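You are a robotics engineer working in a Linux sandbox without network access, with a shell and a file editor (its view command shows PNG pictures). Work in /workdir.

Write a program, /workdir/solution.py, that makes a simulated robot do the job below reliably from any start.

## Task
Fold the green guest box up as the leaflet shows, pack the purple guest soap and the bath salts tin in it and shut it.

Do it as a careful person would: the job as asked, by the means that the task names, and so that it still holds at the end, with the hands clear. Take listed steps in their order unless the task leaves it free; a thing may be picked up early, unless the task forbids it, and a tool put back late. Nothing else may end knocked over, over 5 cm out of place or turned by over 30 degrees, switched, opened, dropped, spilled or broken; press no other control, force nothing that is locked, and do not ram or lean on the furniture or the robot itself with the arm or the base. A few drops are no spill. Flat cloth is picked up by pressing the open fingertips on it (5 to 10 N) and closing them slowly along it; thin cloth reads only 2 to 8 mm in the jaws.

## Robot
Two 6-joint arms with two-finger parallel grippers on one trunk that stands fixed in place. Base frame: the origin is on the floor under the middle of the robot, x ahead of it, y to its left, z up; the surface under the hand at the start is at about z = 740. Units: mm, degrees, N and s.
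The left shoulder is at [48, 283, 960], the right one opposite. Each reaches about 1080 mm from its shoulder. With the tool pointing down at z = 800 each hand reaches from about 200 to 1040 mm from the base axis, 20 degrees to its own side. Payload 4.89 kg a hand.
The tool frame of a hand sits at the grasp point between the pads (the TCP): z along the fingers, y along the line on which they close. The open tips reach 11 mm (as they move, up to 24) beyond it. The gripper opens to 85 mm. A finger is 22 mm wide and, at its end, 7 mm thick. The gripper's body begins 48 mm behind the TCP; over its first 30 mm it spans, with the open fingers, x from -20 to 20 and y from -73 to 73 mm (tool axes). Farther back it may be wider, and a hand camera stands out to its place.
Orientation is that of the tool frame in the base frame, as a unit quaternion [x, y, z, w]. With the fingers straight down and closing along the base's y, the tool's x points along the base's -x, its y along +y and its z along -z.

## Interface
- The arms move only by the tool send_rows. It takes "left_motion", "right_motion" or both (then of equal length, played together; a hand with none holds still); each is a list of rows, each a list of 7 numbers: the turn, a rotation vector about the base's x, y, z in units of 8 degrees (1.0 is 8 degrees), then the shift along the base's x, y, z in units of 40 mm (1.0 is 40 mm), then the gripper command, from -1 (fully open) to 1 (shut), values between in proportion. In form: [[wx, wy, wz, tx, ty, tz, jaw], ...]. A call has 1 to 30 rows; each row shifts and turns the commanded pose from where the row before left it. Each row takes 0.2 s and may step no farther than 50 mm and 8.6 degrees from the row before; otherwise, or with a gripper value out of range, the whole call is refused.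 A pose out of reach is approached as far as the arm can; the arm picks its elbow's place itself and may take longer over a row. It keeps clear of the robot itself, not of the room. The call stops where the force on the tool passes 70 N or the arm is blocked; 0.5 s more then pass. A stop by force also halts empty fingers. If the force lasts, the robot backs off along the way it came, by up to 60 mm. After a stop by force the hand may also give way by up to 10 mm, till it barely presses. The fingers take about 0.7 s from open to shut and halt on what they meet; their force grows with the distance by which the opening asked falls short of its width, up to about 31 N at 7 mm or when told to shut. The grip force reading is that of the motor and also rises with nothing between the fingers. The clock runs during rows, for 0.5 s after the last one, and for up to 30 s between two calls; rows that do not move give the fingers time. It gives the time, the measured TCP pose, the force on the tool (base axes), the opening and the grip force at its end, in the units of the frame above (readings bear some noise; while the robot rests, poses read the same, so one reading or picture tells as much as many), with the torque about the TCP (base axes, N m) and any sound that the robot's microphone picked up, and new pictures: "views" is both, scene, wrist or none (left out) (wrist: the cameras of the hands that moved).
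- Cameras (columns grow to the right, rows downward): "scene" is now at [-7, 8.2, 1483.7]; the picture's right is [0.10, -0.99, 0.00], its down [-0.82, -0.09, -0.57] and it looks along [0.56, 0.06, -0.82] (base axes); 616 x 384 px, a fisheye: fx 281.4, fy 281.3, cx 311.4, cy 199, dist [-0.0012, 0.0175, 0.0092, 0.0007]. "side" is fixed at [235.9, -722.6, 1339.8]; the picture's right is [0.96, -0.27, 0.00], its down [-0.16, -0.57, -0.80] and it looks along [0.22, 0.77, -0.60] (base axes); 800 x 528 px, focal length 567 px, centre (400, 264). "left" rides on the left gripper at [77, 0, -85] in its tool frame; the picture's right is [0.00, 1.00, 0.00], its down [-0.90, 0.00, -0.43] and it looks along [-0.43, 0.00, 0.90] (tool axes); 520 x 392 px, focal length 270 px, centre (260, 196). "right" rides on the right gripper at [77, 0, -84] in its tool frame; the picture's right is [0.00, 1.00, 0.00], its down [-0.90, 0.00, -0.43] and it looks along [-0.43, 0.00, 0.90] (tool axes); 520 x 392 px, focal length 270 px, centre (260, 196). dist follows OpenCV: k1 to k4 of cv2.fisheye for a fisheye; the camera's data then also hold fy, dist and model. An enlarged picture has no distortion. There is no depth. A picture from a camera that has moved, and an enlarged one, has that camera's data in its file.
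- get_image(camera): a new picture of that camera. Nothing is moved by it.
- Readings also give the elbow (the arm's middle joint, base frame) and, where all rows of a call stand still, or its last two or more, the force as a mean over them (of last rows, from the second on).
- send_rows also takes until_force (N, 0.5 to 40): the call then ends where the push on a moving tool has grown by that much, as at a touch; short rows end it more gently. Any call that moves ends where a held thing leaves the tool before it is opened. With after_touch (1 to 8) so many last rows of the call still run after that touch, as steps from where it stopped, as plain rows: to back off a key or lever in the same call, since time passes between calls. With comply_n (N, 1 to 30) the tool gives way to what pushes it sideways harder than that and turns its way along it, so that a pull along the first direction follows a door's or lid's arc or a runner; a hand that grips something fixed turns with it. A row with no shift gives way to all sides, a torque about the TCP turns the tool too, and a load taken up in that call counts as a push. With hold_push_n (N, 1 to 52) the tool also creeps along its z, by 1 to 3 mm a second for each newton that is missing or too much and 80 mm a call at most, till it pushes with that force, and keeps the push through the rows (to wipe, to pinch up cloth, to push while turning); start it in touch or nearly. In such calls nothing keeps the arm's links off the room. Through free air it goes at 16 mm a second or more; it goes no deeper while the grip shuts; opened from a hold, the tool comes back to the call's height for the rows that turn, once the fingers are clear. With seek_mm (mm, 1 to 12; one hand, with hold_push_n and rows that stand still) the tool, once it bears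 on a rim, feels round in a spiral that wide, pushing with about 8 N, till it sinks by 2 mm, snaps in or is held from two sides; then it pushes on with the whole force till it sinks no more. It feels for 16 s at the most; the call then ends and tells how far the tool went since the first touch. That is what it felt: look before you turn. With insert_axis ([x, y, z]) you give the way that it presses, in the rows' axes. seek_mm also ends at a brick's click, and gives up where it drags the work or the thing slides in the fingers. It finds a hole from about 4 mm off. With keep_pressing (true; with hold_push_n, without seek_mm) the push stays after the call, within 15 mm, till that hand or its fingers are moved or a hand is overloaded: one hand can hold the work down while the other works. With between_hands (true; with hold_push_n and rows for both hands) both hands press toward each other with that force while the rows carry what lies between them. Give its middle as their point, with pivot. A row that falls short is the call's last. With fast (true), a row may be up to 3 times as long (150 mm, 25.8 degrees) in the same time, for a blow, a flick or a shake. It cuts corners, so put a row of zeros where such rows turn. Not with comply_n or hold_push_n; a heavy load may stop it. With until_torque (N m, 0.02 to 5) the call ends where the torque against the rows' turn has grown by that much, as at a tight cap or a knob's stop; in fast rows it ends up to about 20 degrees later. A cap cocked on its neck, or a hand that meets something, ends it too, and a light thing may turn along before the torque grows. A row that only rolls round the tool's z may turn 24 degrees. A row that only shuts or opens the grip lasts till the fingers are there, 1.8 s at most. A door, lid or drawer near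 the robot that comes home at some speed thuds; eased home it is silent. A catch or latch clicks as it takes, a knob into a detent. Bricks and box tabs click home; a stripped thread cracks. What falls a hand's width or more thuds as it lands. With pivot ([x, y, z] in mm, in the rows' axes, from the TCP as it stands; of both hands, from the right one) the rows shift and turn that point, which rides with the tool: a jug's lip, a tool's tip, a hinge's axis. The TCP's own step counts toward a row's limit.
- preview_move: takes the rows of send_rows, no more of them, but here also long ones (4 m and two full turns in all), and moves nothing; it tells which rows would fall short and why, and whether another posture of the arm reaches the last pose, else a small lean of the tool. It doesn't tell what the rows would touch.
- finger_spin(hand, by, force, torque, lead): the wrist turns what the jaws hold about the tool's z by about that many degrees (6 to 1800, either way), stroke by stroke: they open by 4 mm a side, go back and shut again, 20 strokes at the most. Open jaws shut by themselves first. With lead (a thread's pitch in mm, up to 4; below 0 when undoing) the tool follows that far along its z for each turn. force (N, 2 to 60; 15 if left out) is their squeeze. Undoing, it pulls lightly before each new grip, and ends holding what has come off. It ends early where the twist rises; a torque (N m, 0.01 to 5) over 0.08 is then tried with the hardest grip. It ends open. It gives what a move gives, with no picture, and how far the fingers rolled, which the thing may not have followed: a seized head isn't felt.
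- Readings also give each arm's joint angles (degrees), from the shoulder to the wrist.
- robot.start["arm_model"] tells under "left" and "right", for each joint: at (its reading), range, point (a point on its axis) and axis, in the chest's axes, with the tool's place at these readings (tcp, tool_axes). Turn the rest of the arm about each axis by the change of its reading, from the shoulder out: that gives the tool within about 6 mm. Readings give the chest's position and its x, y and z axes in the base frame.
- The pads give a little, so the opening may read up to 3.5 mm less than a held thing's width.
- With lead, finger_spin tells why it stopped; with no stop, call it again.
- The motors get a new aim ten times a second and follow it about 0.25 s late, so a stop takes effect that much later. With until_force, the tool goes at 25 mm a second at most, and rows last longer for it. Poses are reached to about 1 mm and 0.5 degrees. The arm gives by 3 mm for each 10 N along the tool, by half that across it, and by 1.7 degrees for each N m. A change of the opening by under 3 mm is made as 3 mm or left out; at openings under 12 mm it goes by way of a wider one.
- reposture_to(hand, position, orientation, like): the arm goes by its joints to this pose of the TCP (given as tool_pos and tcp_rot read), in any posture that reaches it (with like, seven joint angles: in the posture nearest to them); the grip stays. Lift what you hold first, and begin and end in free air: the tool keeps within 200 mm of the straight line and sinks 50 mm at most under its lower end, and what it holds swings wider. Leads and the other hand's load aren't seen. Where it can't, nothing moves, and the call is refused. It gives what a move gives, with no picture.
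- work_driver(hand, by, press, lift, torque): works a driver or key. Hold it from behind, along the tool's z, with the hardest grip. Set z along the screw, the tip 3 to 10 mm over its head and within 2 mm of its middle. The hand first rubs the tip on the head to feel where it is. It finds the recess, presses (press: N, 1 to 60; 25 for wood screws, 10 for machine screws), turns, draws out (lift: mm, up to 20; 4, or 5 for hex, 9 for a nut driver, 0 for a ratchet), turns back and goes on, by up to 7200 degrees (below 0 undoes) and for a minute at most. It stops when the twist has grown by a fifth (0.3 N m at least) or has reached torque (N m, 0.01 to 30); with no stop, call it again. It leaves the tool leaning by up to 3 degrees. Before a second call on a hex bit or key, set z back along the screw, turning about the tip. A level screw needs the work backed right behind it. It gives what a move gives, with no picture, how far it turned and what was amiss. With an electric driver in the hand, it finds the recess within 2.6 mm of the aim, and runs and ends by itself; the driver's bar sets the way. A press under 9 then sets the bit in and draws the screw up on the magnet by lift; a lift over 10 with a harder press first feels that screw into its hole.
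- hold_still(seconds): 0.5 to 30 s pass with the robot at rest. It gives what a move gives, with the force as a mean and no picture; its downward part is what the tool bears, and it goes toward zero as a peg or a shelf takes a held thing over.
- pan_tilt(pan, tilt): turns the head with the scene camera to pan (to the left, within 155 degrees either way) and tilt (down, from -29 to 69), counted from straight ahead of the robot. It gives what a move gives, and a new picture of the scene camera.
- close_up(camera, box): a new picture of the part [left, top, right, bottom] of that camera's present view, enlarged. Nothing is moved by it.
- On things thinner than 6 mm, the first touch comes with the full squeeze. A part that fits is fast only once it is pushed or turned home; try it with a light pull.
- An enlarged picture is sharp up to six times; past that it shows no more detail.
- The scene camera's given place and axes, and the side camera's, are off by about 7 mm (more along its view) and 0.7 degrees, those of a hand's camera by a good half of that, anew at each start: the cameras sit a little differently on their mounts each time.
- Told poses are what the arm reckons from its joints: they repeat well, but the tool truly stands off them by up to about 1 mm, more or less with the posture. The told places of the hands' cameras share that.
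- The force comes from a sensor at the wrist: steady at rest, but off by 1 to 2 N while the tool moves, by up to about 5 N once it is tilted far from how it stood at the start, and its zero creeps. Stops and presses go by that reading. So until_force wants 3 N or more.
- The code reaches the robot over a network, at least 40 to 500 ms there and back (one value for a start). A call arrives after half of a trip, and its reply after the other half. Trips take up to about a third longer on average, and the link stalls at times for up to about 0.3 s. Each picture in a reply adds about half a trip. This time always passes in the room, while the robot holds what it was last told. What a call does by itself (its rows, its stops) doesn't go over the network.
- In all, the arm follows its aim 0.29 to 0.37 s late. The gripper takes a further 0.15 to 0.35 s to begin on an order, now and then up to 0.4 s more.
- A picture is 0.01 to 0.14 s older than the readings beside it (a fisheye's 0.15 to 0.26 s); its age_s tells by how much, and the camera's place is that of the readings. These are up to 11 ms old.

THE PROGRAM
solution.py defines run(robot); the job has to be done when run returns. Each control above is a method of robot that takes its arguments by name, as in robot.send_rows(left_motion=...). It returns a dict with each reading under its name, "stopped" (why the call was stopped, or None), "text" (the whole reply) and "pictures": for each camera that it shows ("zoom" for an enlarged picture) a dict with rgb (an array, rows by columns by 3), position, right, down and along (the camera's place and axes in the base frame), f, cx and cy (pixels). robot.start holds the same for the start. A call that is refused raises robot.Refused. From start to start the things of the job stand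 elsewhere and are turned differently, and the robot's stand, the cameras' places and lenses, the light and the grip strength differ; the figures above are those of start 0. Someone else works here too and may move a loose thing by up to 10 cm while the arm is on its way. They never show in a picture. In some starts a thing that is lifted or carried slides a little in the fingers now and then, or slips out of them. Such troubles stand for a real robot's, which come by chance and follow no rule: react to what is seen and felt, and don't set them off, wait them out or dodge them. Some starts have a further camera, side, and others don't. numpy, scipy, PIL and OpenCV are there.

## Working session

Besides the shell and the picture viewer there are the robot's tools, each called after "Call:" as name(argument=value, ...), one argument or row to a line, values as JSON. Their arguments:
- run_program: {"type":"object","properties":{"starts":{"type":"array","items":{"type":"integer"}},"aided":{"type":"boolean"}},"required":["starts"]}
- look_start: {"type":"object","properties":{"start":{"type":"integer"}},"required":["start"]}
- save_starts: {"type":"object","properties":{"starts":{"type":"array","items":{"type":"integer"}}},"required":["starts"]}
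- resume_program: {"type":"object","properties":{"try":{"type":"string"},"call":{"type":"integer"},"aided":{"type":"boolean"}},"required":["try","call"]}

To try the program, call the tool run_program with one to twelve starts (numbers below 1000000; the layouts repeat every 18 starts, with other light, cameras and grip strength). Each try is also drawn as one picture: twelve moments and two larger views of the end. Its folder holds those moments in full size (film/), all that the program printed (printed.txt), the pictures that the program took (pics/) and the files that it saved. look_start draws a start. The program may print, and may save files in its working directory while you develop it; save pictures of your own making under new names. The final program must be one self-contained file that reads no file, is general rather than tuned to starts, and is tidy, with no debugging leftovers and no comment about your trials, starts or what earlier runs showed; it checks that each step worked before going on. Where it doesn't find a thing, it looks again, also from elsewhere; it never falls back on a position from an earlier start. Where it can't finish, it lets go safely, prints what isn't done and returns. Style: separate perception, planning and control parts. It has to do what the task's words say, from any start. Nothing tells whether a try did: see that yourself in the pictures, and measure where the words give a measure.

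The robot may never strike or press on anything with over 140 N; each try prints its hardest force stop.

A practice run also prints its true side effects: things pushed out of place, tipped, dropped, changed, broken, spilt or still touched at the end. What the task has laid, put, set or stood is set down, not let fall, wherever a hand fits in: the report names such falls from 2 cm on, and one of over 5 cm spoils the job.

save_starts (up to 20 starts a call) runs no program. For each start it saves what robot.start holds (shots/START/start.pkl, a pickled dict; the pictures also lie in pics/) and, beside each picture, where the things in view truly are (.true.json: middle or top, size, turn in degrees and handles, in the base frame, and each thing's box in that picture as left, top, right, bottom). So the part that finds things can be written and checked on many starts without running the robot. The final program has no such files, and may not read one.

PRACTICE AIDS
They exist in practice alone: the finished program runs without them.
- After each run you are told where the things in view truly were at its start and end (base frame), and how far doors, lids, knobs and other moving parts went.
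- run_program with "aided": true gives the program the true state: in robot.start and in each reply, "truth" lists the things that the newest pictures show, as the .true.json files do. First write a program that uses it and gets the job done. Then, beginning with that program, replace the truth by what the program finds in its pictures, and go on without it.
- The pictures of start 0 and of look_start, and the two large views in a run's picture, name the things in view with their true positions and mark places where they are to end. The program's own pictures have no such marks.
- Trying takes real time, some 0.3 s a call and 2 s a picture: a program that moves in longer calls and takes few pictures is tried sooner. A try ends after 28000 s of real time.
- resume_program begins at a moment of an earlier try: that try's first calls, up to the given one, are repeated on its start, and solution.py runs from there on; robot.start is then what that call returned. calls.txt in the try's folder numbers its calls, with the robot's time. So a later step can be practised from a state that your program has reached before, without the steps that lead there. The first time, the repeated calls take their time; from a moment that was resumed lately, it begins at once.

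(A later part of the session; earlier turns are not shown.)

```bash
cd /workdir; cat src/6_job.py; cat dev/hook.py; cat dev/build.sh
```

```text
# ======================================================================================
# The job
# ======================================================================================

class Job:
    """The steps of the leaflet and the packing, each with its check."""

    def __init__(self, robot):
        self.robot = robot
        self.bench = Bench(robot)
        self.box = self.bench.box
        self.tray = self.placer = None

    def survey(self):
        """Finds the blank and what stands round it, and calibrates the hands' cameras on it."""
        bench, box = self.bench, self.box
        bench.park(*HANDS)
        for pan in (0, -20, 20):
            view = View(self.robot.pan_tilt(pan=pan, tilt=57)['pictures']['scene'])
            rough = rough_frame(view, box, 300, range(-180, 180, 4))
            if rough:
                break
        else:
            raise Trouble('the flat box was not found')
        box.frame = rough = (fit_frame([view], box, rough) or [rough])[0]
        found = [find_tray(view), find_leaflet(view, rough)]
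        self.calibrate('right')
        error = box.frame.place - rough.place
        error = error * (1, 1, 0) * (np.linalg.norm(error[:2]) < 25)
        found = [each and each._replace(frame=Frame(*each.frame.place + error)) for each in found]
        self.tray = found[0]
        self.placer = Placer([each for each in found if each], box.frame)
        bench.park('right')
        self.calibrate('left')

    def calibrate(self, hand):
        bench, box = self.bench, self.box
        views = []
        for pose in overviews(hand):
            bench.travel(hand, pose)
            views.append(bench.view(hand))
        start = rough_frame(views[0], box, 132, range(-32, 33, 4))
        fitted = start and fit_frame(views, box, start, np.zeros(6))
        if not fitted:
            raise Trouble(f'the {hand} camera did not find the flat box')
        box.frame, bench.mounts[hand] = fitted

    def glance(self, hand):
        """Corrects the box's place from where the hand is; returns the view and whether it could."""
        view = self.bench.view(hand)
        frame = locate_box(view, self.box)
        self.box.frame = frame or self.box.frame
        return view, bool(frame)

    def find_box(self, hand):
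        if self.glance(hand)[1]:
            return
        self.bench.park(other(hand))
        for pose in overviews(hand):
            self.bench.travel(hand, pose)
            if self.glance(hand)[1]:
                return
        raise Trouble('the box was not found')

    def make_room(self, step):
        """Slides the box to where the hands can do the step, if they cannot where it lies."""
        bench, hand = self.bench, HOLDS[step].hand
        steps = list(HOLDS)[list(HOLDS).index(step):]
        for _ in range(3):
            goal = self.placer.better_place(self.box, steps)
            if not goal:
                return
            bench.release()
            bench.park(other(hand))
            bench.travel(hand, dragging(hand).at_height(CLEAR))
            self.find_box(hand)
            bench.drag(hand, goal)
            self.find_box(hand)

    def hold_for(self, step):
        bench, hold = self.bench, HOLDS[step]
        if bench.held is hold:
            return
        if bench.held and bench.held.hand == hold.hand:
            bench.release(20)
            bench.hold(hold, 20)
            return
        bench.release()
        bench.park(other(hold.hand))
        bench.travel(hold.hand, hold.pose.at_height(max(CLEAR, hold.pose.tips[2] + 70)))
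        self.find_box(hold.hand)
        bench.hold(hold)

    def check(self, hand, name, least):
        view, _ = self.glance(hand)
        if crease_range(view, self.box, name)[1] < least:
            raise Trouble(f'the {name} does not stand')

    def fold_edge(self, name):
        bench, fold = self.bench, FOLDS[name]
        self.make_room(name)
        self.hold_for(name)
        bench.travel(fold.hand, fold.beside(bench.GAP, CLEAR))
        for skim in (.3, 0, .5, -.3, .2, .6):
            self.glance(fold.hand)
            shift = bench.lift_edge(fold, skim)
            if shift is not None:
                break
        else:
            raise Trouble(f'the edge of the {name} could not be lifted')
        bench.move(fold.hand, [pose.moved(shift) for pose in fold.overfold() + fold.retreat()])
        self.box.note({name: fold.rest})
        self.check(fold.hand, name, fold.rest - 15)

    def fold_ear(self, name):
        bench, hand = self.bench, other(HOLDS[name].hand)
        self.make_room(name)
        self.hold_for(name)
        path = ear_path(name)
        bench.travel(hand, path[0].at_height(CLEAR))
        self.glance(hand)
        bench.move(hand, path)
        self.box.note({name: 85})
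        self.check(hand, name, 70)

    def roll_front_wall(self):
        bench, box = self.bench, self.box
        self.hold_for('inner wall')
        path = front_raise()
        bench.move('left', bench.way('left', path[0]), BRISK)
        bench.move('left', path[1:] + [rolling(*step, 42) for step in ((45, 50), (25, 45), (10, 30), (4, 20))])
        box.note({'front wall': 25, 'inner wall': 35})
        bench.release()
        bench.travel('right', drawing(72, CLEAR - 50))
        self.glance('right')
        bench.draw_sides()
        bench.move('left', front_roll())
        if not bench.seat_tabs():
            raise Trouble('the tabs did not click into their slots')
        box.note({'near side': 91, 'far side': 91, 'front wall': 90, 'wall top': 89, 'inner wall': 91}, firm=True)
        box.note({'near front ear': 90, 'far front ear': 90}, firm=True)
        bench.release()
        bench.park('right')
        self.check('left', 'front wall', 84)

    def spot(self, item, centre, floors, radius):
        """The foot and the turn of an item near centre, as the left camera sees it from here."""
        view, frame = self.bench.view('left'), self.box.frame
        for floor in floors:
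            found = find_item(view, item, frame.to_base(centre), floor, radius)
            if found:
                return frame.from_base(found.origin) + floor * Z, found.place[2] - frame.place[2]
        return None

    def search(self, item):
        """Looks for an item on the tray, then in the box and on the table round both."""
        frame = self.box.frame
        tray = frame.from_base(self.tray.frame.origin) if self.tray else vec(0, 300, 0)
        for centre in (tray, vec(0, 0, 0), tray / 2, tray + 100 * V, tray - 80 * U):
            self.bench.travel('left', tips_at(centre * (1, 1, 0) + (20, 0, 170), pointing(-U), 85))
            found = self.spot(item, centre, [5], 190)
            if found:
                return found
        raise Trouble(f'the {item.name} was not found')

    def floor_at(self, point):
        if self.tray and self.tray.gap(self.box.frame.to_base(point * (1, 1, 0))) < -8:
            return 5
        return CARD if abs(point[0]) < 81 and abs(point[1]) < 62 else 0

    def pack(self, item):
        bench = self.bench
        bench.release()
        bench.park('right')
        foot, yaw = self.search(item)
        for _ in range(4):
            bench.travel('left', gripping(item, foot, yaw * (item is SOAP), 30).at_height(85))
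            found = self.spot(item, foot, [self.floor_at(foot)], 120) or self.search(item)
            moved = np.linalg.norm((found[0] - foot)[:2])
            foot, yaw = found
            if moved < 8:
                break
        if not bench.pick(item, foot, yaw * (item is SOAP)):
            raise Trouble(f'the {item.name} was not gripped')
        if not bench.put(item):
            raise Trouble(f'the {item.name} slipped from the fingers')
        bench.travel('left', gripping(item, BERTHS[item], 0, 30).at_height(CLEAR))
        self.glance('left')
        found = self.spot(item, BERTHS[item], [CARD], 60)
        if not found or np.linalg.norm((found[0] - BERTHS[item]) * (1, .3, 0)) > 5:
            raise Trouble(f'the {item.name} does not lie in its place')

    def shut_lid(self):
        bench, box, path = self.bench, self.box, LID_PATH
        self.hold_for('lid')
        flap = box.angles['flap']
        pinch = path.pinching(0, flap, 36)
        bench.travel('right', pinch.backed(90))
        self.glance('right')
        bench.move('right', [pinch.backed(35), pinch] + [pinch.opened(0)] * 5)
        bench.move('right', path.swing(flap), carrying=True)
        bench.move('right', path.straddle(flap))
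        bench.move('right', path.upright() + path.wings_in())
        free = bench.force('right')
        tuck = path.flap_in()
        for part in (tuck[:-3], tuck[-3:]):
            bench.move('right', part)
            if np.linalg.norm(bench.force('right') - free) > 12:
                raise Trouble('the flap did not go in')
        bench.move('right', path.down())
        bench.move('right', [bench.aim('right').moved(z * Z) for z in (3, 10, 30, 80)])
        box.note({'back wall': 89, 'lid': 91, 'flap': 88, 'near wing': 92, 'far wing': 92}, firm=True)
        bench.release()
        bench.park('left')
        bench.travel('right', tips_at((-110, 0, 90), pointing(-U), 85))
        self.check('right', 'lid', 86)

    def steps(self):
        return ([('finding the flat box', self.survey)]
                + [(f'folding the {name} up', partial(self.fold_edge, name)) for name in ('near side', 'far side')]
                + [(f'folding the {name} in', partial(self.fold_ear, name)) for name in EARS]
                + [('lifting the inner wall', partial(self.fold_edge, 'inner wall')),
                   ('locking the front wall', self.roll_front_wall)]
                + [(f'folding the {name} up', partial(self.fold_edge, name))
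                   for name in ('near wing', 'far wing', 'flap')]
                + [('making room for the lid', partial(self.make_room, 'lid'))]
                + [(f'packing the {item.name}', partial(self.pack, item)) for item in BERTHS]
                + [('shutting the lid', self.shut_lid)])

    def let_go(self):
        """The working hand first, so that the box is held until nothing pushes it."""
        bench = self.bench
        holder = bench.held.hand if bench.held else 'left'
        bench.held = None
        for hand in (other(holder), holder):
            pose = bench.aim(hand)
            if pose.tips[2] < 200:
                pose = pose.opened(min(85, pose.w + 14))
                bench.play(hand, [pose.moved(3 * Z)] * 3 + [pose.moved(15 * Z), pose.at_height(200)])
            bench.play(hand, [self.box.frame.pose_from_base(parked(hand))], BRISK)

    def attempt(self, action, tries=3):
        """Runs a step, again from free hands if need be; returns its last trouble, or None."""
        for _ in range(tries):
            try:
                action()
                return None
            except (Trouble, self.robot.Refused) as trouble:
                last = trouble
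                self.let_go()
        return last


def run(robot):
    job = Job(robot)
    steps = job.steps()
    for index, (name, action) in enumerate(steps):
        trouble = job.attempt(action)
        if trouble:
            print(f'Gave up {name}: {trouble}. Not done: ' + ', '.join(name for name, _ in steps[index:]) + '.')
            return
    job.bench.park(*HANDS)
    print('The box is folded, packed and shut.')


# ================= DEV HOOK =================
import pickle, time, traceback
np.set_printoptions(precision=1, suppress=True, linewidth=200)
USE_TRUTH = True
def log(*a):
    with open('log.txt', 'a') as f: print(*a, file=f)
def fm(v, n=1): return '(' + ' '.join(f'{x + 0:.{n}f}'.replace('-0.0', '0') for x in v) + ')'
REF = {('green guest box', 'centre'): (0, 0), ('inside', 'top'): (0, -1.34), ('back wall', 'pivot'): (0, -62), ('front wall', 'pivot'): (0, 62), ('left side', 'pivot'): (81, 0), ('right side', 'pivot'): (-81, 0)}
FLAT = {'lid': ((0, -116.1), ['back wall']), 'lid flap': ((0, -232.95), ['back wall', 'lid']), 'left lid wing': ((77.4, -175.1), ['back wall', 'lid']), 'right lid wing': ((-77.4, -175.1), ['back wall', 'lid']),
        'wall top': ((0, 116.05), ['front wall']), 'inner wall': ((0, 120.7), ['front wall', 'wall top']), 'left back ear': ((108.7, -59.65), ['left side']), 'left front ear': ((108.7, 59.65), ['left side']),
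        'right back ear': ((-108.7, -59.65), ['right side']), 'right front ear': ((-108.7, 59.65), ['right side'])}
def mine(n): return n.replace('left', 'far').replace('right', 'near').replace('lid wing', 'wing').replace('lid flap', 'flap')
DEV = {'truth': {}, 'seen': {}, 'n': 0, 'step': '', 'bench': None}
def true_frame():
    seen = DEV['seen']; P = []; Q = []
    for (n, k), p in REF.items():
        if n in seen: P.append(p); Q.append(seen[n][k][:2])
    for n, (p, chain) in FLAT.items():
        if n in seen and all(abs(DEV['truth'].get(c, {'now': 9})['now']) < 3 for c in chain): P.append(p); Q.append(seen[n]['pivot'][:2])
    if len(P) < 2 or np.ptp(np.array(P), axis=0).max() < 50: return None
    P = np.array(P, float); Q = np.array(Q, float); p = P - P.mean(0); q = Q - Q.mean(0)
    a = np.degrees(np.arctan2((p[:, 0] * q[:, 1] - p[:, 1] * q[:, 0]).sum(), (p * q).sum()))
    return Frame(*(Q.mean(0) - turn(Z, a).apply([*P.mean(0), 0])[:2]), a)
def true_angles(src='truth'): return {mine(n): t['now'] for n, t in DEV[src].items() if 'now' in t}
def short(an): return ' '.join(''.join(w[0] for w in n.split()).upper() + f'={a:.0f}' for n, a in sorted(an.items()) if abs(a) > 1.5)
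class Spy:
    def __init__(s, robot): s.r = robot; s.start = robot.start; s.Refused = robot.Refused; s.note(robot.start)
    def note(s, r):
        if r.get('truth'):
            DEV['seen'] = {t['name'].replace('green guest box ', ''): t for t in r['truth']}; DEV['truth'].update(DEV['seen'])
    def __getattr__(s, k):
        def call(*a, **kw):
            r = getattr(s.r, k)(*a, **kw); DEV['n'] += 1; s.note(r); DEV['clock'] = r.get('clock', 0)
            b = DEV['bench']
            for cam, pic in (r.get('pictures') or {}).items():
                tf = true_frame()
                rec = dict(n=DEV['n'], step=DEV['step'], cam=cam, pic={**pic, 'rgb': cv2.imencode('.png', np.asarray(pic['rgb']))[1]}, angles=dict(b.box.angles), springy=set(b.box.springy), prior=b.box.frame.place,
                           true=tf and tf.place, true_angles=true_angles(), seen=DEV['seen'], mount=b.mounts.get(cam))
                with open('views.pkl', 'ab') as f: pickle.dump(rec, f)
            return r
        return call
_send = Arms.play
def _play(self, paths, *a, **kw):
    import sys
    f = sys._getframe(1)
    while f.f_code.co_name in ('play', 'move', 'travel', '_play'): f = f.f_back
    r = _send(self, paths, *a, **kw); b = DEV['bench']; msg = ''
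    for h in paths:
        m, c = b.measured(h), b.aim(h)
        msg += f" {h[0].upper()}{fm(m.tips)} e{fm(m.p - c.p)} F{fm(b.force(h), 0)} w{m.w:.1f}"
    extra = [l[:150] for l in self.reading['text'].split('\n') if l and not l.startswith(('clock', 'left', 'right', 'chest', 'head', 'stops so far'))]
    log(f"  #{DEV['n']} {f.f_code.co_name} t{DEV['clock']:.0f}{msg}", *extra)
    return r
Arms.play = _play
_locate = locate_box
def locate_box(view, box):
    t0 = time.process_time(); f = _locate(view, box); tf = true_frame()
    ref = tf or box.frame
    err = f and np.r_[ref.from_base(f.origin)[:2], f.place[2] - ref.place[2]]
    log(f"#{DEV['n']} LOC", 'FAIL' if f is None else ('err' if tf else 'moved') + fm(err), 'truemoved' + fm(np.r_[box.frame.from_base(tf.origin)[:2], tf.place[2] - box.frame.place[2]]) if tf else '', short(true_angles('seen')),
        *[f"TILT{t['tilt']}" for n, t in DEV['seen'].items() if n == 'green guest box' and t['tilt']], f'{time.process_time() - t0:.1f}s')
    if USE_TRUTH and tf and (f is None or np.abs(err * (1, 1, 2)).max() > 2.5): log('   used truth'); return tf
    return f
_range = crease_range
def crease_range(view, box, name, *a):
    r = _range(view, box, name, *a); t = true_angles().get(name)
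    log(f"#{DEV['n']} RANGE {name} {r} true {t}")
    return (t, t) if USE_TRUTH and t is not None else r
_item = find_item
def find_item(view, item, centre, floor, *a):
    f = _item(view, item, centre, floor, *a); t = DEV['seen'].get('purple guest soap' if item is SOAP else 'bath salts tin')
    log(f"#{DEV['n']} ITEM {item.name} floor {floor}", f and (fm(f.place - [*t['centre'][:2], t['yaw']]) if t else fm(f.place)), t and ('true', fm(DEV['bench'].box.frame.from_base(t['centre'])), t['tilt']))
    return f
_cal = Job.calibrate
def calibrate(self, hand):
    _cal(self, hand); tf = true_frame()
    log(f"#{DEV['n']} CAL {hand} mount", np.round(self.bench.mounts[hand], 2).tolist(), 'frame', fm(self.box.frame.place), tf and 'err' + fm(self.box.frame.place - tf.place))
Job.calibrate = calibrate
_drag = Bench.drag
def drag(self, hand, goal):
    log(f"#{DEV['n']} DRAG {hand}", fm(goal.place - self.box.frame.place)); _drag(self, hand, goal)
Bench.drag = drag
_attempt = Job.attempt
def attempt(self, action, tries=3):
    DEV['step'] = name = getattr(action, 'func', action).__name__ + ' ' + ' '.join(getattr(a, 'name', a) for a in getattr(action, 'args', []))
    DEV['bench'] = self.bench
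    def logged():
        log(f"#{DEV['n']} == {name} t{DEV.get('clock', 0):.0f}")
        with open('states.pkl', 'ab') as f:
            pickle.dump(dict(n=DEV['n'], step=name, place=self.box.frame.place, angles=dict(self.box.angles), springy=set(self.box.springy), mounts=dict(self.bench.mounts), clicks=self.bench.arms.clicks,
                             aim={h: (p.p, p.R.as_quat(), p.w) for h, p in self.bench.arms.aim.items()}, held=[k for k, v in HOLDS.items() if v is self.bench.held][:1],
                             obstacles=self.placer and [(o.frame.place, *o[1:]) for o in self.placer.obstacles], placer=self.placer and (self.placer.home, self.placer.near_limit)), f)
        try: action()
        except Exception as e:
            log(f"#{DEV['n']} !! {type(e).__name__} {e}", '' if isinstance(e, Trouble) else traceback.format_exc()); raise
    return _attempt(self, logged, tries)
Job.attempt = attempt
_run = run
def run(robot): _run(Spy(robot))
#!/bin/sh
# build.sh [dev files...] : final program + optional dev hooks -> solution.py
cd /workdir; cat src/[1-6]_*.py "$@" > solution.py; python3 -m py_compile solution.py
```

```bash
cd /workdir; ls runs/028_start0; grep -n "" runs/028_start0/log.txt | sed -n 1,200p | cut -c1-220 | awk 'NR>=95 && NR<=175'
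```

```text
calls.txt
film
film.png
log.txt
pics
printed.txt
solution.py
states.pkl
views.pkl
95:#76 LOC err(-1.1 -1.3 -0.3) truemoved(0.8 -2.0 0.0) FBE=86 FFE=84 FS=70 FW=12 IW=26 NBE=83 NFE=83 NS=71 0.1s
96:  #77 draw_sides t142 R(1.2 -62.0 68.3) e(1.2 0 -0.4) F(0 1 -0) w85.0
97:  #78 draw_sides t162 R(1.3 -62.4 40.1) e(1.3 -0.4 0.5) F(0 0 4) w50.8
98:#78 !! Trouble the fingers missed the back ears 
99:  #79 let_go t164 L(-0.9 184.1 198.2) e(-0.5 0.9 -1.8) F(0 1 0) w14.0
100:  #80 let_go t166 L(-25.1 423.9 248.4) e(-1.2 0.4 -1.6) F(0 -0 1) w0.0
101:  #81 let_go t169 R(1.2 -62.6 200.0) e(1.2 -0.2 0.0) F(-0 0 -1) w62.8
102:  #82 let_go t172 R(1.6 -456.0 249.4) e(0.1 -0.2 -0.6) F(-1 0 0) w0.0
103:#82 == roll_front_wall  t172
104:  #83 hold_for t174 R(0.2 -3.0 99.8) e(0.2 -0.4 -0.1) F(0 1 -1) w24.0
105:#84 LOC FAIL truemoved(1.3 0.9 -0.1) FBE=84 FFE=83 FS=74 FW=9 IW=27 NBE=81 NFE=83 NS=74 0.2s
106:   used truth
107:  #85 press t176 R(0.5 -2.5 19.1) e(0.5 0.0 0.2) F(1 1 -1) w24.0
108:  #86 press t178 R(0.8 -2.7 7.0) e(0.8 -0.3 9.9) F(-2 1 28) w24.8
109:  #87 roll_front_wall t180 L(-0.9 186.8 18.6) e(-1.0 0.9 -1.4) F(0 0 0) w0.0
110:  #88 roll_front_wall t184 L(-0.7 181.2 4.4) e(-0.7 1.4 -1.1) F(0 1 1) w0.0
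111:  #89 lift_off t186 R(0.2 -3.1 99.8) e(0.2 -0.4 -0.1) F(1 1 -0) w28.0
112:  #90 roll_front_wall t187 R(0.9 -62.0 110.9) e(0.9 0.0 0.2) F(-0 0 -1) w85.0
113:#91 LOC err(-1.1 -1.0 -0.3) truemoved(1.1 -3.5 -0.2) FBE=84 FFE=83 FS=74 FW=14 IW=25 NBE=81 NFE=83 NS=74 0.0s
114:  #92 draw_sides t189 R(0.4 -62.1 69.0) e(0.4 -0.1 0.3) F(-0 1 0) w85.0
115:  #93 draw_sides t202 R(2.2 -62.2 45.3) e(2.2 -0.2 5.8) F(-0 0 15) w50.0
116:  #94 roll_front_wall t207 L(-0.3 58.7 21.4) e(-0.2 1.8 -1.9) F(1 0 0) w12.0
117:  #95 seat_tabs t210 L(-27.2 60.9 23.7) e(-0.6 2.0 4.2) F(-4 5 19) w8.8
118:  #96 seat_tabs t212 L(-27.0 62.6 23.1) e(-0.4 2.4 3.6) F(-3 7 18) w4.4
119:  #97 seat_tabs t213 L(-26.9 62.5 22.7) e(-0.4 2.3 8.4) F(-6 7 32) w4.0
120:  #98 seat_tabs t214 L(-26.6 62.2 22.3) e(-0.3 2.1 12.1) F(-9 8 45) w4.0
121:  #99 seat_tabs t215 L(-26.3 61.7 22.0) e(-0.1 1.7 15.9) F(-13 10 56) w4.0
122:  #100 seat_tabs t217 L(-26.8 60.1 98.9) e(-0.6 1.4 -1.6) F(1 1 1) w30.0
123:#100 !! Trouble the tabs did not click into their slots 
124:  #101 let_go t219 L(-25.5 60.4 197.9) e(-0.5 1.6 -2.0) F(0 1 1) w44.0
125:  #102 let_go t222 L(-30.8 428.2 247.4) e(-0.9 1.3 -2.6) F(1 0 0) w0.0
126:  #103 let_go t224 R(0.5 -62.9 200.2) e(0.5 -0.5 0.3) F(0 1 -1) w62.4
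127:  #104 let_go t227 R(5.8 -453.0 250.5) e(0.5 -0.9 0.5) F(1 1 -1) w0.0
128:#104 == roll_front_wall  t227
129:  #105 hold_for t230 R(0.3 -2.8 100.5) e(0.3 -0.3 0.5) F(1 1 -1) w24.0
130:#106 LOC FAIL truemoved(-5.1 0.8 3.8) FBE=81 FFE=84 FS=74 FW=8 IW=67 NBE=82 NFE=73 NS=74 0.2s
131:   used truth
132:  #107 press t232 R(0.3 -2.5 19.2) e(0.3 0 0.2) F(1 1 -0) w24.0
133:  #108 press t233 R(1.2 -2.6 7.0) e(1.1 -0.3 9.9) F(-4 1 26) w25.2
134:  #109 roll_front_wall t236 L(-0.9 186.9 18.3) e(-0.9 0.8 -1.7) F(-0 0 1) w0.0
135:  #110 roll_front_wall t240 L(-0.7 181.7 3.8) e(-0.7 1.8 -1.7) F(0 0 1) w0.0
136:  #111 lift_off t241 R(1.0 -2.9 100.4) e(0.9 -0.2 0.4) F(1 1 -2) w28.0
137:  #112 roll_front_wall t243 R(1.0 -62.6 111.2) e(1.0 -0.6 0.6) F(1 1 -0) w84.8
138:#113 LOC err(-1.3 -1.3 -0.1) truemoved(0 0.0 0) FBE=81 FFE=84 FS=74 FW=8 IW=67 NBE=82 NFE=73 NS=74 0.0s
139:  #114 draw_sides t245 R(0.5 -62.3 69.4) e(0.5 -0.3 0.8) F(0 0 0) w84.8
140:  #115 draw_sides t262 R(2.3 -62.0 45.3) e(2.3 0.1 5.9) F(-0 -0 13) w50.0
141:  #116 roll_front_wall t267 L(0.1 58.4 21.4) e(0.2 1.5 -1.9) F(0 0 0) w12.0
142:  #117 seat_tabs t270 L(-26.8 60.8 17.9) e(0.0 2.1 -1.8) F(-0 1 3) w8.4
143:  #118 seat_tabs t271 L(-27.1 61.9 18.1) e(-0.4 1.8 -1.5) F(0 1 2) w4.8
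144:  #119 seat_tabs t272 L(-26.8 61.8 17.3) e(-0.3 1.8 2.9) F(-3 2 16) w4.8
145:  #120 seat_tabs t273 L(-26.5 61.7 16.6) e(-0.1 1.6 6.4) F(-6 3 30) w4.4
146:  #121 seat_tabs t274 L(-26.4 61.6 16.1) e(-0.2 1.6 10.1) F(-10 2 40) w4.4
147:  #122 seat_tabs t276 L(-25.9 61.5 15.5) e(0.0 1.4 13.7) F(-13 5 53) w4.4
148:  #123 seat_tabs t278 L(-26.7 60.5 98.7) e(-0.5 1.8 -1.8) F(-0 0 1) w30.4
149:#123 !! Trouble the tabs did not click into their slots 
150:  #124 let_go t280 L(-25.3 60.8 198.6) e(-0.3 2.1 -1.4) F(0 0 1) w44.4
151:  #125 let_go t282 L(3.2 430.3 248.1) e(-0.3 2.1 -1.9) F(1 -0 -0) w0.0
152:  #126 let_go t285 R(0.3 -62.7 200.6) e(0.3 -0.3 0.6) F(0 -0 -1) w62.8
153:  #127 let_go t288 R(-15.9 -452.3 250.7) e(1.4 -1.0 0.7) F(-0 1 -0) w0.0
```

```bash
cd /workdir; cat runs/028_start6/log.txt | cut -c1-220 | awk 'NR>=1 && NR<=200'
```

```text
#0 == survey  t0
  #1 park t2 L(9.7 418.8 249.7) e(-0.3 -1.1 -0.3) F(-0 0 0) w0.0
  #2 park t5 R(9.7 -460.2 249.8) e(-0.2 -0.1 -0.2) F(0 1 0) w0.0
  #4 calibrate t10 R(10.2 4.7 200.3) e(0.3 -0.3 0.3) F(-0 -0 0) w0.0
  #6 calibrate t13 R(10.2 -135.2 170.5) e(0.3 -0.3 0.5) F(-0 -0 0) w0.0
  #8 calibrate t16 R(0.2 -59.7 190.2) e(0.2 0.2 0.2) F(0 -1 0) w0.0
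#9 CAL right mount [-1.99, 0.74, -5.4, -0.19, -0.14, 0.16] frame (361.6 -219.5 18.9) err(-0.6 -0.5 -0.2)
  #10 park t20 R(-39.4 -325.1 249.5) e(-0.6 0.2 -0.5) F(-0 0 -0) w0.0
  #11 calibrate t24 L(9.0 -95.3 200.0) e(-0.9 -0.3 0.0) F(-0 0 0) w0.0
  #13 calibrate t26 L(9.4 44.1 170.7) e(-0.6 -0.8 0.7) F(-0 1 0) w0.0
  #15 calibrate t29 L(-0.2 -21.1 190.3) e(-0.2 -1.1 0.3) F(-0 0 -0) w0.0
#16 CAL left mount [-0.03, -2.64, 1.29, 0.02, -0.54, -0.04] frame (361.7 -220.8 19.2) err(-0.5 -1.7 0.2)
#16 == fold_edge near side t0
  #17 make_room t33 L(-0.1 -1.5 101.0) e(-0.1 -1.5 1.0) F(0 0 1) w75.9
#18 LOC err(-1.3 -1.5 0.3) truemoved(1.1 1.5 -0.2)  0.1s
#18 DRAG left (54.1 41.4 -25.3)
  #19 press t34 L(0.2 -1.7 14.7) e(0.2 -1.7 1.2) F(-1 1 0) w75.9
  #20 press t36 L(0.1 -1.5 1.6) e(0.2 -1.5 4.7) F(-0 3 10) w77.3
  #21 drag t39 L(64.6 18.9 1.7) e(-0.1 -2.2 4.8) F(-3 -1 9) w77.3
  #22 lift_off t41 L(0.8 -0.6 100.3) e(0.8 -0.6 0.3) F(-1 0 -0) w80.0
#23 LOC err(-0.1 -1.7 -0.3) truemoved(-9.9 -1.0 11.9)  0.1s
  #24 make_room t45 L(0.4 -0.7 100.5) e(0.4 -0.7 0.5) F(-0 1 0) w75.9
#25 LOC err(-0.6 -1.6 0.1) truemoved(0.1 1.7 0.3)  0.1s
#25 DRAG left (10.4 1.6 -12.0)
  #26 press t47 L(0.2 -0.9 14.7) e(0.3 -0.9 1.2) F(-1 0 0) w75.9
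  #27 press t48 L(0.5 -1.0 1.7) e(0.6 -1.0 4.8) F(-1 3 9) w77.3
  #28 drag t50 L(10.3 -1.4 1.9) e(-0.1 -1.9 4.9) F(-3 -1 8) w77.5
  #29 lift_off t52 L(1.0 -1.0 100.6) e(1.0 -1.0 0.5) F(-1 0 -0) w80.5
#30 LOC err(-1.0 -1.7 0.2) truemoved(-3.8 3.0 9.7)  0.1s
  #31 make_room t55 L(0.7 -0.8 101.2) e(0.7 -0.8 1.1) F(-1 1 0) w76.4
#32 LOC err(-0.8 -1.8 0.1) truemoved(1.0 1.7 -0.2)  0.1s
#32 DRAG left (4.2 -1.5 -9.8)
  #33 press t57 L(0.5 -0.8 14.8) e(0.6 -0.8 1.2) F(-0 0 0) w76.4
  #34 press t58 L(1.1 -0.8 1.8) e(1.2 -0.8 4.9) F(-2 3 8) w77.3
  #35 drag t60 L(4.4 -3.7 1.7) e(0.3 -1.9 4.7) F(-2 -0 8) w77.5
  #36 lift_off t62 L(0.9 -0.9 101.0) e(0.9 -0.9 0.8) F(-1 0 1) w80.7
#37 LOC err(-0.9 -1.5 0.2) truemoved(-2.6 4.1 9.3)  0.1s
  #38 hold_for t64 L(52.3 28.6 101.3) e(0.3 -0.9 1.4) F(-2 -2 -0) w32.0
#39 LOC err(-1.2 -2.7 0.2) truemoved(0.9 1.5 -0.2)  0.1s
   used truth
  #40 press t66 L(52.0 28.2 20.5) e(0.0 -1.3 1.6) F(-1 -2 -1) w32.0
  #41 press t68 L(53.0 27.9 7.3) e(1.0 -1.4 10.2) F(-5 1 19) w32.9
  #42 fold_edge t72 R(-153.5 26.6 100.0) e(0.0 0.5 -0.5) F(0 -0 0) w23.9
#43 LOC err(0.0 0 0.0) truemoved(0.1 -0.1 -0.1)  0.1s
  #44 feel_table t74 R(-153.8 25.9 5.3) e(-0.2 -0.1 -0.2) F(-0 0 0) w23.9
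  #45 feel_table t75 R(-153.3 26.3 0.4) e(0.2 0.4 2.2) F(-2 -0 9) w23.9
  #46 lift_edge t77 R(-147.1 25.8 0.7) e(-1.4 -0.2 -0.3) F(-5 0 1) w23.7
  #47 lift_edge t78 R(-146.9 26.0 0.7) e(-2.6 0 -0.3) F(-8 -1 2) w23.9
  #48 lift_edge t81 R(-136.4 26.7 27.4) e(-1.6 0.6 -0.5) F(-7 -1 2) w23.7
  #49 fold_edge t86 R(-151.9 26.1 99.7) e(0.0 0.1 -1.0) F(0 -0 -0) w23.9
#50 LOC err(-0.9 1.3 0.2) truemoved(1.9 -0.7 0.3) NS=73 0.1s
#50 RANGE near side (np.int64(54), np.int64(120)) true 73.1
#50 == fold_edge far side t0
  #51 lift_off t90 L(51.6 28.0 101.0) e(0.5 -0.9 0.9) F(-1 -2 -1) w36.8
  #52 park t94 R(-8.9 -365.9 249.0) e(-0.6 -0.4 -1.0) F(-0 -0 0) w0.0
  #53 make_room t95 L(0.5 -0.8 101.7) e(0.5 -0.8 1.4) F(-1 0 -1) w76.8
#54 LOC err(-1.6 -1.2 0.3) truemoved(1.0 -1.2 -0.2) NS=73 0.1s
#54 DRAG left (-4.5 -2.5 -9.8)
  #55 press t97 L(1.0 -1.4 14.9) e(1.0 -1.4 1.3) F(-1 -0 -1) w76.4
  #56 press t100 L(1.2 -1.6 1.7) e(1.2 -1.6 4.8) F(-2 3 8) w77.3
  #57 drag t101 L(-2.8 -4.2 1.4) e(1.7 -2.0 4.4) F(1 1 6) w77.5
  #58 lift_off t103 L(0.4 -0.7 101.6) e(0.4 -0.7 1.4) F(-1 1 -0) w80.7
#59 LOC err(-1.5 -1.3 0.3) truemoved(4.8 5.0 9.4) NS=73 0.1s
  #60 make_room t107 L(0.7 -1.1 101.9) e(0.7 -1.1 1.6) F(-1 0 -0) w76.8
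#61 LOC err(-1.5 -2.0 0.3) truemoved(1.5 1.3 -0.3) NS=73 0.1s
#61 DRAG left (-3.9 -2.4 -9.7)
  #62 press t108 L(0.9 -1.3 15.2) e(0.9 -1.3 1.4) F(-1 0 0) w76.8
  #63 press t110 L(1.3 -1.2 1.8) e(1.3 -1.3 4.9) F(-1 2 6) w77.3
  #64 drag t112 L(-2.8 -3.5 1.9) e(1.1 -1.2 5.0) F(1 -0 6) w77.3
  #65 lift_off t113 L(0.6 -0.8 101.3) e(0.6 -0.8 1.2) F(-1 1 -0) w80.5
#66 LOC err(-1.6 -2.0 0.3) truemoved(3.8 5.1 9.4) NS=73 0.1s
  #67 make_room t117 L(0.6 -0.8 101.5) e(0.6 -0.9 1.4) F(-2 1 -0) w76.4
#68 LOC err(-1.7 -1.5 0.3) truemoved(1.6 2.0 -0.3) NS=73 0.1s
#68 DRAG left (-2.7 -3.0 -9.7)
  #69 press t119 L(0.8 -1.1 15.8) e(0.8 -1.1 2.2) F(-1 1 -0) w76.4
  #70 press t120 L(0.6 -1.2 1.6) e(0.6 -1.2 4.7) F(-1 2 8) w77.3
  #71 drag t122 L(-1.8 -4.6 1.6) e(1.0 -1.7 4.7) F(1 1 5) w77.3
  #72 lift_off t124 L(0.4 -1.1 101.3) e(0.4 -1.1 1.2) F(-1 0 -1) w80.5
#73 LOC err(-0.9 -1.8 0.4) truemoved(3.4 5.1 9.3) NS=73 0.1s
  #74 hold_for t126 L(-14.3 28.6 101.8) e(0.6 -0.9 1.8) F(-1 -2 -1) w32.4
#75 LOC err(-1.1 -4.2 0.4) truemoved(0.9 1.7 -0.3) NS=73 0.1s
   used truth
  #76 press t128 L(-14.3 28.7 21.2) e(0.7 -0.8 2.2) F(-2 -2 -1) w32.4
  #77 press t130 L(-13.9 28.5 7.2) e(1.0 -1.0 10.1) F(-4 1 17) w32.9
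  #78 fold_edge t133 R(153.0 -30.6 99.5) e(-0.6 -0.6 -1.0) F(-0 0 0) w23.9
#79 LOC err(-0.6 0.3 -0.3) truemoved(0.1 0.0 0.0) NS=73 0.1s
  #80 feel_table t135 R(153.0 -30.3 4.8) e(-0.6 -0.4 -0.7) F(-0 -0 0) w23.9
  #81 feel_table t136 R(152.8 -30.1 0.4) e(-0.8 -0.2 1.7) F(-1 -0 7) w23.9
  #82 lift_edge t138 R(147.3 -30.9 1.5) e(1.6 -0.9 0.1) F(7 -0 0) w23.7
  #83 lift_edge t141 R(137.5 -31.0 28.9) e(1.1 -0.9 0.6) F(6 -3 2) w24.4
  #84 fold_edge t147 R(152.2 -30.3 100.6) e(-1.1 -0.4 -0.5) F(0 0 -0) w23.9
#85 LOC err(0.2 0.5 -0.5) truemoved(0.2 -0.8 0.1) FS=73 NS=73 0.1s
#85 RANGE far side (np.int64(75), np.int64(75)) true 72.9
#85 == fold_ear near back ear t0
  #86 lift_off t150 L(-15.0 28.4 102.0) e(0.2 -1.1 2.0) F(-2 -1 0) w36.3
  #87 park t154 R(-0.6 -364.6 249.6) e(-0.5 0.8 -0.4) F(1 0 -0) w0.0
  #88 make_room t156 L(0.8 -0.9 102.3) e(0.9 -0.8 2.2) F(-1 1 0) w76.4
#89 LOC err(-0.6 -1.8 0.1) truemoved(-0.3 -0.2 0.6) FS=73 NS=73 0.1s
#89 DRAG left (8.9 -2.5 -9.3)
  #90 press t157 L(0.9 -1.3 15.9) e(0.9 -1.2 2.4) F(0 0 1) w75.9
  #91 press t159 L(1.1 -1.5 1.9) e(1.1 -1.5 5.1) F(-1 2 5) w76.8
#91 !! Trouble the hand did not come to rest on the box 
  #92 let_go t160 R(-4.2 -362.7 249.5) e(-0.7 0.6 -0.5) F(0 -0 0) w0.0
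  #93 let_go t163 L(0.4 -1.0 202.7) e(0.4 -1.0 2.7) F(-1 0 -1) w85.0
  #94 let_go t166 L(46.7 513.7 251.7) e(-0.4 -1.3 1.7) F(-1 1 -0) w0.0
#94 == fold_ear near back ear t166
  #95 make_room t171 L(-0.3 -0.7 101.2) e(-0.3 -0.8 1.1) F(-0 0 -0) w76.4
#96 LOC err(-0.6 -2.3 0.0) truemoved(0.6 1.9 0) FS=73 NS=73 0.1s
#96 DRAG left (8.9 -2.2 -9.3)
  #97 press t173 L(0.9 -1.4 15.6) e(0.9 -1.4 2.0) F(-0 1 -0) w76.4
  #98 press t174 L(1.0 -1.6 1.7) e(1.0 -1.6 4.8) F(-1 2 8) w77.3
  #99 drag t176 L(8.5 -4.1 1.9) e(-0.2 -1.3 4.9) F(-3 1 6) w77.5
  #100 lift_off t178 L(0.7 -1.1 102.0) e(0.6 -1.1 1.8) F(-0 1 0) w80.7
#101 LOC FAIL truemoved(-4.2 4.4 7.8) FS=73 NS=73 0.2s
   used truth
  #102 make_room t181 L(0.4 -0.7 102.0) e(0.4 -0.6 2.0) F(-1 0 -0) w75.9
#103 LOC err(-0.7 -2.6 0.1) truemoved(0.0 0.0 0.0) FS=73 NS=73 0.1s
   used truth
#103 DRAG left (3.7 -4.8 -7.8)
  #104 press t183 L(0.8 -1.1 15.4) e(0.8 -1.1 2.0) F(-1 -0 0) w75.7
  #105 press t185 L(0.6 -0.9 2.0) e(0.6 -0.8 5.2) F(-3 2 8) w76.8
  #106 drag t187 L(3.6 -6.5 1.9) e(0.1 -1.6 5.1) F(-3 1 7) w76.8
  #107 lift_off t188 L(0.3 -1.3 101.9) e(0.3 -1.2 1.9) F(-0 0 0) w80.0
#108 LOC FAIL truemoved(-3.0 3.5 7.1) FS=73 NS=73 0.2s
   used truth
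  #109 make_room t192 L(0.6 -0.7 101.7) e(0.6 -0.6 1.7) F(-1 1 -0) w75.9
#110 LOC err(-0.6 -1.6 0.1) truemoved(0.0 0.0 0.0) FS=73 NS=73 0.0s
#110 DRAG left (3.2 -2.2 -7.3)
  #111 press t194 L(0.3 -1.1 16.1) e(0.4 -1.0 2.6) F(-1 0 0) w75.9
  #112 press t195 L(0.8 -1.5 1.6) e(0.8 -1.4 5.0) F(-1 2 6) w76.4
  #113 drag t197 L(3.2 -3.5 1.8) e(0.1 -1.3 5.0) F(-2 1 7) w76.8
  #114 lift_off t198 L(0.2 -1.1 101.9) e(0.2 -1.0 1.9) F(-1 0 -0) w80.0
#115 LOC FAIL truemoved(-2.9 3.8 7.1) FS=73 NS=73 0.2s
   used truth
  #116 hold_for t200 L(-14.7 28.7 102.8) e(0.2 -0.7 2.8) F(-2 -2 -0) w32.0
#117 LOC FAIL truemoved(-0.1 0 -0.1) FS=73 NS=73 0.2s
   used truth
  #118 press t202 L(-14.9 28.4 21.9) e(0.1 -1.1 2.9) F(-2 -2 -0) w32.0
  #119 press t204 L(-14.4 28.2 7.4) e(0.5 -1.2 10.3) F(-4 0 17) w32.9
  #120 fold_ear t207 R(-124.5 -109.6 99.2) e(-2.1 1.1 -0.8) F(0 -0 0) w16.8
#121 LOC FAIL truemoved(0.2 -0.3 0.1) FS=73 NS=73 0.2s
   used truth
  #122 fold_ear t213 R(-78.4 -60.2 99.7) e(-1.8 0.8 -0.3) F(0 0 -0) w68.8
#123 LOC err(-1.3 0.2 0.0) truemoved(0.3 0 0) FS=73 NBE=84 NS=70 0.1s
#123 RANGE near back ear (np.int64(24), np.int64(120)) true 83.7
#123 == fold_ear far back ear t0
  #124 lift_off t217 L(-14.3 29.1 101.7) e(-0.2 -0.8 1.7) F(-2 -1 -1) w36.1
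  #125 park t220 R(2.6 -363.7 249.6) e(-2.2 0.7 -0.4) F(-0 0 0) w0.0
  #126 make_room t222 L(0.1 -0.9 102.8) e(0.1 -1.0 2.8) F(-1 0 0) w75.9
#127 LOC err(-0.2 -1.6 0.1) truemoved(1.0 -0.1 0) FS=73 NBE=84 NS=70 0.1s
#127 DRAG left (-21.4 -22.2 -1.2)
  #128 press t223 L(0.2 -1.0 15.7) e(0.3 -1.1 2.3) F(-0 0 -0) w75.7
  #129 press t225 L(0.7 -1.0 1.9) e(0.8 -1.0 5.3) F(-2 3 6) w76.4
  #130 drag t226 L(-21.0 -22.9 2.0) e(0.9 -1.2 5.2) F(1 3 8) w76.8
  #131 lift_off t228 L(-0.1 -1.1 102.7) e(-0.2 -1.1 2.5) F(-1 0 0) w80.7
#132 LOC err(0.2 -1.6 0.0) truemoved(5.5 3.8 1.0) FS=73 NBE=84 NS=70 0.1s
  #133 hold_for t231 L(-14.8 28.3 102.5) e(0.1 -1.2 2.6) F(-3 -2 -1) w32.0
#134 LOC FAIL truemoved(-0.2 1.6 0) FS=73 NBE=84 NS=70 0.2s
   used truth
  #135 press t233 L(-14.4 28.0 21.9) e(0.6 -1.5 3.0) F(-1 -1 -0) w32.0
  #136 press t234 L(-14.5 28.0 7.4) e(0.5 -1.4 10.3) F(-2 0 16) w32.9
  #137 fold_ear t237 R(120.8 -109.4 99.3) e(-1.5 1.3 -0.7) F(-0 0 0) w16.8
#138 LOC FAIL truemoved(0.1 -0.2 0.0) FS=73 NBE=84 NS=70 0.2s
   used truth
  #140 fold_ear t245 R(75.6 -61.0 100.2) e(-1.1 0.1 0.1) F(-0 0 -0) w69.2
#141 LOC err(-0.7 0.3 -0.5) truemoved(-0.3 0.4 -0.1) FBE=88 FS=70 NBE=84 NS=70 0.1s
#141 RANGE far back ear (np.int64(24), np.int64(120)) true 88.0
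#141 == fold_ear near front ear t0
  #142 lift_off t247 L(-13.9 28.7 99.7) e(0.5 -0.2 -0.4) F(-3 -1 -1) w36.3
  #143 park t250 L(32.7 534.7 249.0) e(0.6 -0.2 -1.0) F(-0 1 -1) w0.0
  #144 hold_for t252 R(-0.2 -2.1 100.1) e(-0.3 0.4 0.2) F(-0 -0 -0) w24.4
#145 LOC err(-1.7 0.4 -0.1) truemoved(0.6 0.3 0.3) FBE=88 FS=70 NBE=84 NS=70 0.0s
  #146 press t253 R(-0.6 -2.5 19.2) e(-0.6 0 0.2) F(-0 -0 0) w24.4
  #147 press t255 R(0.1 -2.4 6.9) e(0.0 0 9.8) F(-4 2 33) w25.5
  #148 fold_ear t259 L(-121.6 110.7 99.2) e(0.8 0.1 -0.8) F(-0 1 -0) w16.8
#149 LOC err(-0.7 2.8 0.9) truemoved(1.8 -0.4 0.2) FBE=88 FS=70 NBE=84 NS=70 0.1s
   used truth
  #150 fold_ear t265 L(-75.5 62.0 99.3) e(1.1 1.1 -0.7) F(-1 1 -0) w68.8
#151 LOC err(-0.4 1.1 0.4) truemoved(0.4 0 -0.1) FBE=88 FS=70 NBE=84 NFE=83 NS=70 0.1s
#151 RANGE near front ear (np.int64(24), np.int64(120)) true 82.9
#151 == fold_ear far front ear t0
  #152 fold_ear t268 L(122.8 111.5 99.1) e(0.5 1.0 -0.9) F(-1 -0 -0) w17.2
#153 LOC err(-1.1 1.6 -0.4) truemoved(0.4 -1.1 -0.4) FBE=88 FS=70 NBE=84 NFE=83 NS=70 0.1s
  #154 fold_ear t274 L(77.7 62.2 100.0) e(1.0 1.3 -0.3) F(-1 1 -1) w69.7
#155 LOC err(-0.7 1.3 -0.2) truemoved(1.1 -1.6 0.4) FBE=88 FFE=83 FS=70 NBE=84 NFE=83 NS=70 0.1s
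#155 RANGE far front ear (np.int64(24), np.int64(120)) true 82.6
#155 == fold_edge inner wall t0
  #156 fold_edge t276 L(1.0 191.7 99.6) e(0.8 1.3 -0.9) F(-0 0 -0) w24.4
#157 LOC FAIL truemoved(0.7 -1.3 0.2) FBE=88 FFE=82 FS=70 NBE=84 NFE=83 NS=70 0.1s
   used truth
  #158 feel_table t278 L(0.5 191.7 4.4) e(0.5 1.2 -1.1) F(-1 0 1) w24.4
  #159 feel_table t280 L(1.0 191.2 0.6) e(0.9 0.8 1.5) F(-1 1 6) w24.4
  #160 lift_edge t281 L(0.5 184.8 1.3) e(0.4 2.2 -0.8) F(0 4 0) w24.4
  #161 lift_edge t282 L(0.4 184.5 1.3) e(0.3 3.3 -0.8) F(1 9 1) w24.4
  #162 lift_edge t286 L(-0.5 176.3 27.1) e(-0.4 4.0 -0.3) F(-1 12 4) w24.4
  #163 fold_edge t289 L(0.3 189.9 100.7) e(0.3 1.1 -1.1) F(-0 1 -0) w24.4
#164 LOC FAIL truemoved(0.4 -1.0 0.1) FBE=88 FFE=82 FS=70 IW=25 NBE=84 NFE=83 NS=70 0.1s
   used truth
#164 RANGE inner wall (np.int64(27), np.int64(27)) true 25.3
#164 == roll_front_wall  t0
```

```bash
cd /workdir; cat runs/028_start6/log.txt | cut -c1-220 | awk 'NR>200 && NR<=250'; echo ------; grep -n "roll_front_wall  t" runs/028_start2/log.txt runs/028_start9/log.txt
```

```text
  #165 roll_front_wall t293 L(0.4 186.9 19.3) e(0.5 0.8 -0.7) F(-0 1 0) w0.0
  #166 roll_front_wall t298 L(0.4 181.0 5.1) e(0.5 1.0 -0.4) F(-0 1 1) w0.0
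  #167 lift_off t299 R(-3.3 -1.1 99.4) e(-0.8 0.1 -0.5) F(-1 -0 -0) w26.9
  #168 roll_front_wall t301 R(-0.6 -61.7 110.3) e(-0.6 0.3 -0.4) F(-0 0 0) w85.0
#169 LOC err(-1.0 -0.7 -0.2) truemoved(0.4 -1.6 -0.3) FBE=88 FFE=82 FS=70 FW=12 IW=26 NBE=84 NFE=83 NS=70 0.2s
  #170 draw_sides t302 R(-0.3 -62.0 68.7) e(-0.3 0 0) F(-0 0 -0) w85.0
  #171 draw_sides t321 R(0.7 -62.3 42.2) e(0.6 -0.2 2.6) F(2 -0 8) w50.8
  #173 roll_front_wall t327 L(0.1 57.2 23.4) e(0.1 0.3 0.1) F(-0 -1 -0) w12.4
  #175 seat_tabs t332 L(-25.9 59.7 20.6) e(0.8 0.9 1.0) F(-0 3 5) w9.9
  #176 seat_tabs t333 L(-26.3 60.4 20.0) e(0.4 0.3 0.5) F(2 1 4) w7.6
  #177 seat_tabs t334 L(-26.2 60.5 18.5) e(0.6 0.5 3.9) F(0 2 12) w7.6
  #178 seat_tabs t336 L(-26.0 60.4 17.1) e(0.5 0.4 6.8) F(-4 4 22) w7.6
  #179 seat_tabs t337 L(-25.5 60.3 15.7) e(0.9 0.1 9.6) F(-5 4 30) w8.5
  #180 seat_tabs t338 L(-24.9 60.4 14.0) e(1.3 0.1 12.1) F(-7 8 38) w8.1
  #181 seat_tabs t339 L(-24.1 60.2 12.5) e(1.8 0 14.8) F(-7 9 47) w8.1 heard: click, click
  #182 seat_tabs t342 L(-26.3 58.8 100.6) e(-0.1 0.1 0.1) F(-1 0 2) w30.4
  #183 lift_off t344 R(-0.4 -62.1 100.0) e(-0.4 0.1 -0.1) F(-0 -0 -0) w53.6
  #184 park t347 R(25.4 -342.4 249.5) e(-0.5 -0.7 -0.5) F(-0 0 -0) w0.0
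#185 LOC err(0.6 0.0 0) truemoved(-4.7 4.3 3.2) FBE=84 FFE=90 FS=91 FW=90 IW=93 NBE=81 NFE=90 NS=91 WT=86 0.1s
#185 RANGE front wall (np.int64(90), np.int64(90)) true 89.5
#185 == fold_edge near wing t0
  #186 make_room t352 L(-1.2 -0.2 100.9) e(-1.1 -0.1 0.9) F(-1 1 0) w75.9
#187 LOC err(1.0 1.0 -0.3) truemoved(-0.6 0.0 -0.1) FBE=84 FFE=90 FS=91 FW=90 IW=93 NBE=81 NFE=90 NS=91 WT=86 0.1s
#187 DRAG left (52.2 113.4 -15.0)
  #188 press t354 L(-1.3 0.4 14.2) e(-1.2 0.4 0.7) F(-0 0 0) w75.9
  #189 press t356 L(-0.8 0.1 1.8) e(-0.7 0.2 4.9) F(-1 3 8) w77.3
  #190 drag t359 L(56.1 108.4 1.6) e(-2.0 -2.0 4.7) F(-2 -2 7) w77.3
  #191 lift_off t362 L(-1.4 -0.5 100.8) e(-1.4 -0.5 0.7) F(-1 0 -0) w80.5
#192 LOC err(1.8 0.4 -0.3) truemoved(-9.4 -17.7 1.3) FBE=84 FFE=90 FS=91 FW=90 IW=93 NBE=81 NFE=90 NS=91 WT=86 0.1s
  #193 make_room t365 L(-1.2 -0.4 100.3) e(-1.2 -0.4 0.2) F(-1 1 -0) w76.4
#194 LOC err(1.4 0.4 -0.2) truemoved(-1.8 -0.4 0.3) FBE=84 FFE=90 FS=91 FW=90 IW=93 NBE=81 NFE=90 NS=91 WT=86 0.1s
#194 DRAG left (11.5 15.3 -1.1)
  #195 press t366 L(-1.3 0 14.4) e(-1.3 0 0.8) F(-1 -0 0) w76.4
  #196 press t368 L(-1.0 0.2 1.8) e(-1.0 0.2 4.8) F(-2 3 9) w77.5
  #197 drag t369 L(6.6 15.2 2.0) e(-1.7 -1.9 5.0) F(-2 -3 6) w77.5
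  #198 lift_off t371 L(-1.5 -0.4 101.0) e(-1.6 -0.3 0.8) F(-2 0 -0) w80.7
#199 LOC err(1.1 1.2 -0.3) truemoved(-3.4 -4.2 0.2) FBE=84 FFE=90 FS=91 FW=90 IW=93 NBE=81 NFE=90 NS=91 WT=86 0.1s
  #200 hold_for t373 L(51.0 -145.1 101.4) e(-1.0 0.3 1.5) F(-2 -1 0) w32.0
#201 LOC err(-0.3 -1.1 0) truemoved(-1.0 -1.1 0.2) FBE=84 FFE=90 FS=91 NBE=81 NS=91 WT=86 0.1s
  #202 press t374 L(50.3 -145.9 20.4) e(-1.8 -0.4 1.5) F(-2 -2 1) w32.0
  #203 press t376 L(51.3 -145.9 7.3) e(-0.7 -0.3 10.2) F(-5 -1 18) w32.9
  #204 fold_edge t379 R(-145.3 -191.2 100.7) e(-1.6 -1.3 0.2) F(0 0 -0) w23.9
#205 LOC err(0.8 -1.4 -0.1) truemoved(0.3 1.1 0.0) FBE=84 FFE=90 FS=91 IW=93 NBE=81 NS=91 WT=86 0.1s
  #206 feel_table t380 R(-144.4 -190.8 9.2) e(-0.7 -0.9 3.7) F(0 0 0) w23.9
  #207 feel_table t382 R(-144.4 -190.8 9.2) e(-0.7 -0.9 14.8) F(0 0 1) w23.9
  #208 lift_edge t383 R(-137.0 -190.6 20.9) e(-1.2 -0.8 15.1) F(-0 0 -0) w23.9
  #209 lift_edge t385 R(-145.0 -190.6 115.4) e(-1.2 -0.7 14.9) F(-0 0 -0) w23.9
#210 LOC err(0.5 -1.8 -0.1) truemoved(-0.8 1.4 0.1) FBE=84 FFE=90 FS=91 IW=93 NBE=81 NS=91 WT=86 0.1s
  #211 feel_table t387 R(-144.0 -191.0 20.5) e(-0.2 -1.1 15.0) F(-0 -0 0) w23.9
  #212 feel_table t388 R(-144.4 -191.1 10.3) e(-0.6 -1.2 27.2) F(0 0 1) w23.9
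------
runs/028_start2/log.txt:93:#77 == roll_front_wall  t0
runs/028_start9/log.txt:109:#86 == roll_front_wall  t0
runs/028_start9/log.txt:131:#106 == roll_front_wall  t210
runs/028_start9/log.txt:158:#130 == roll_front_wall  t270
```

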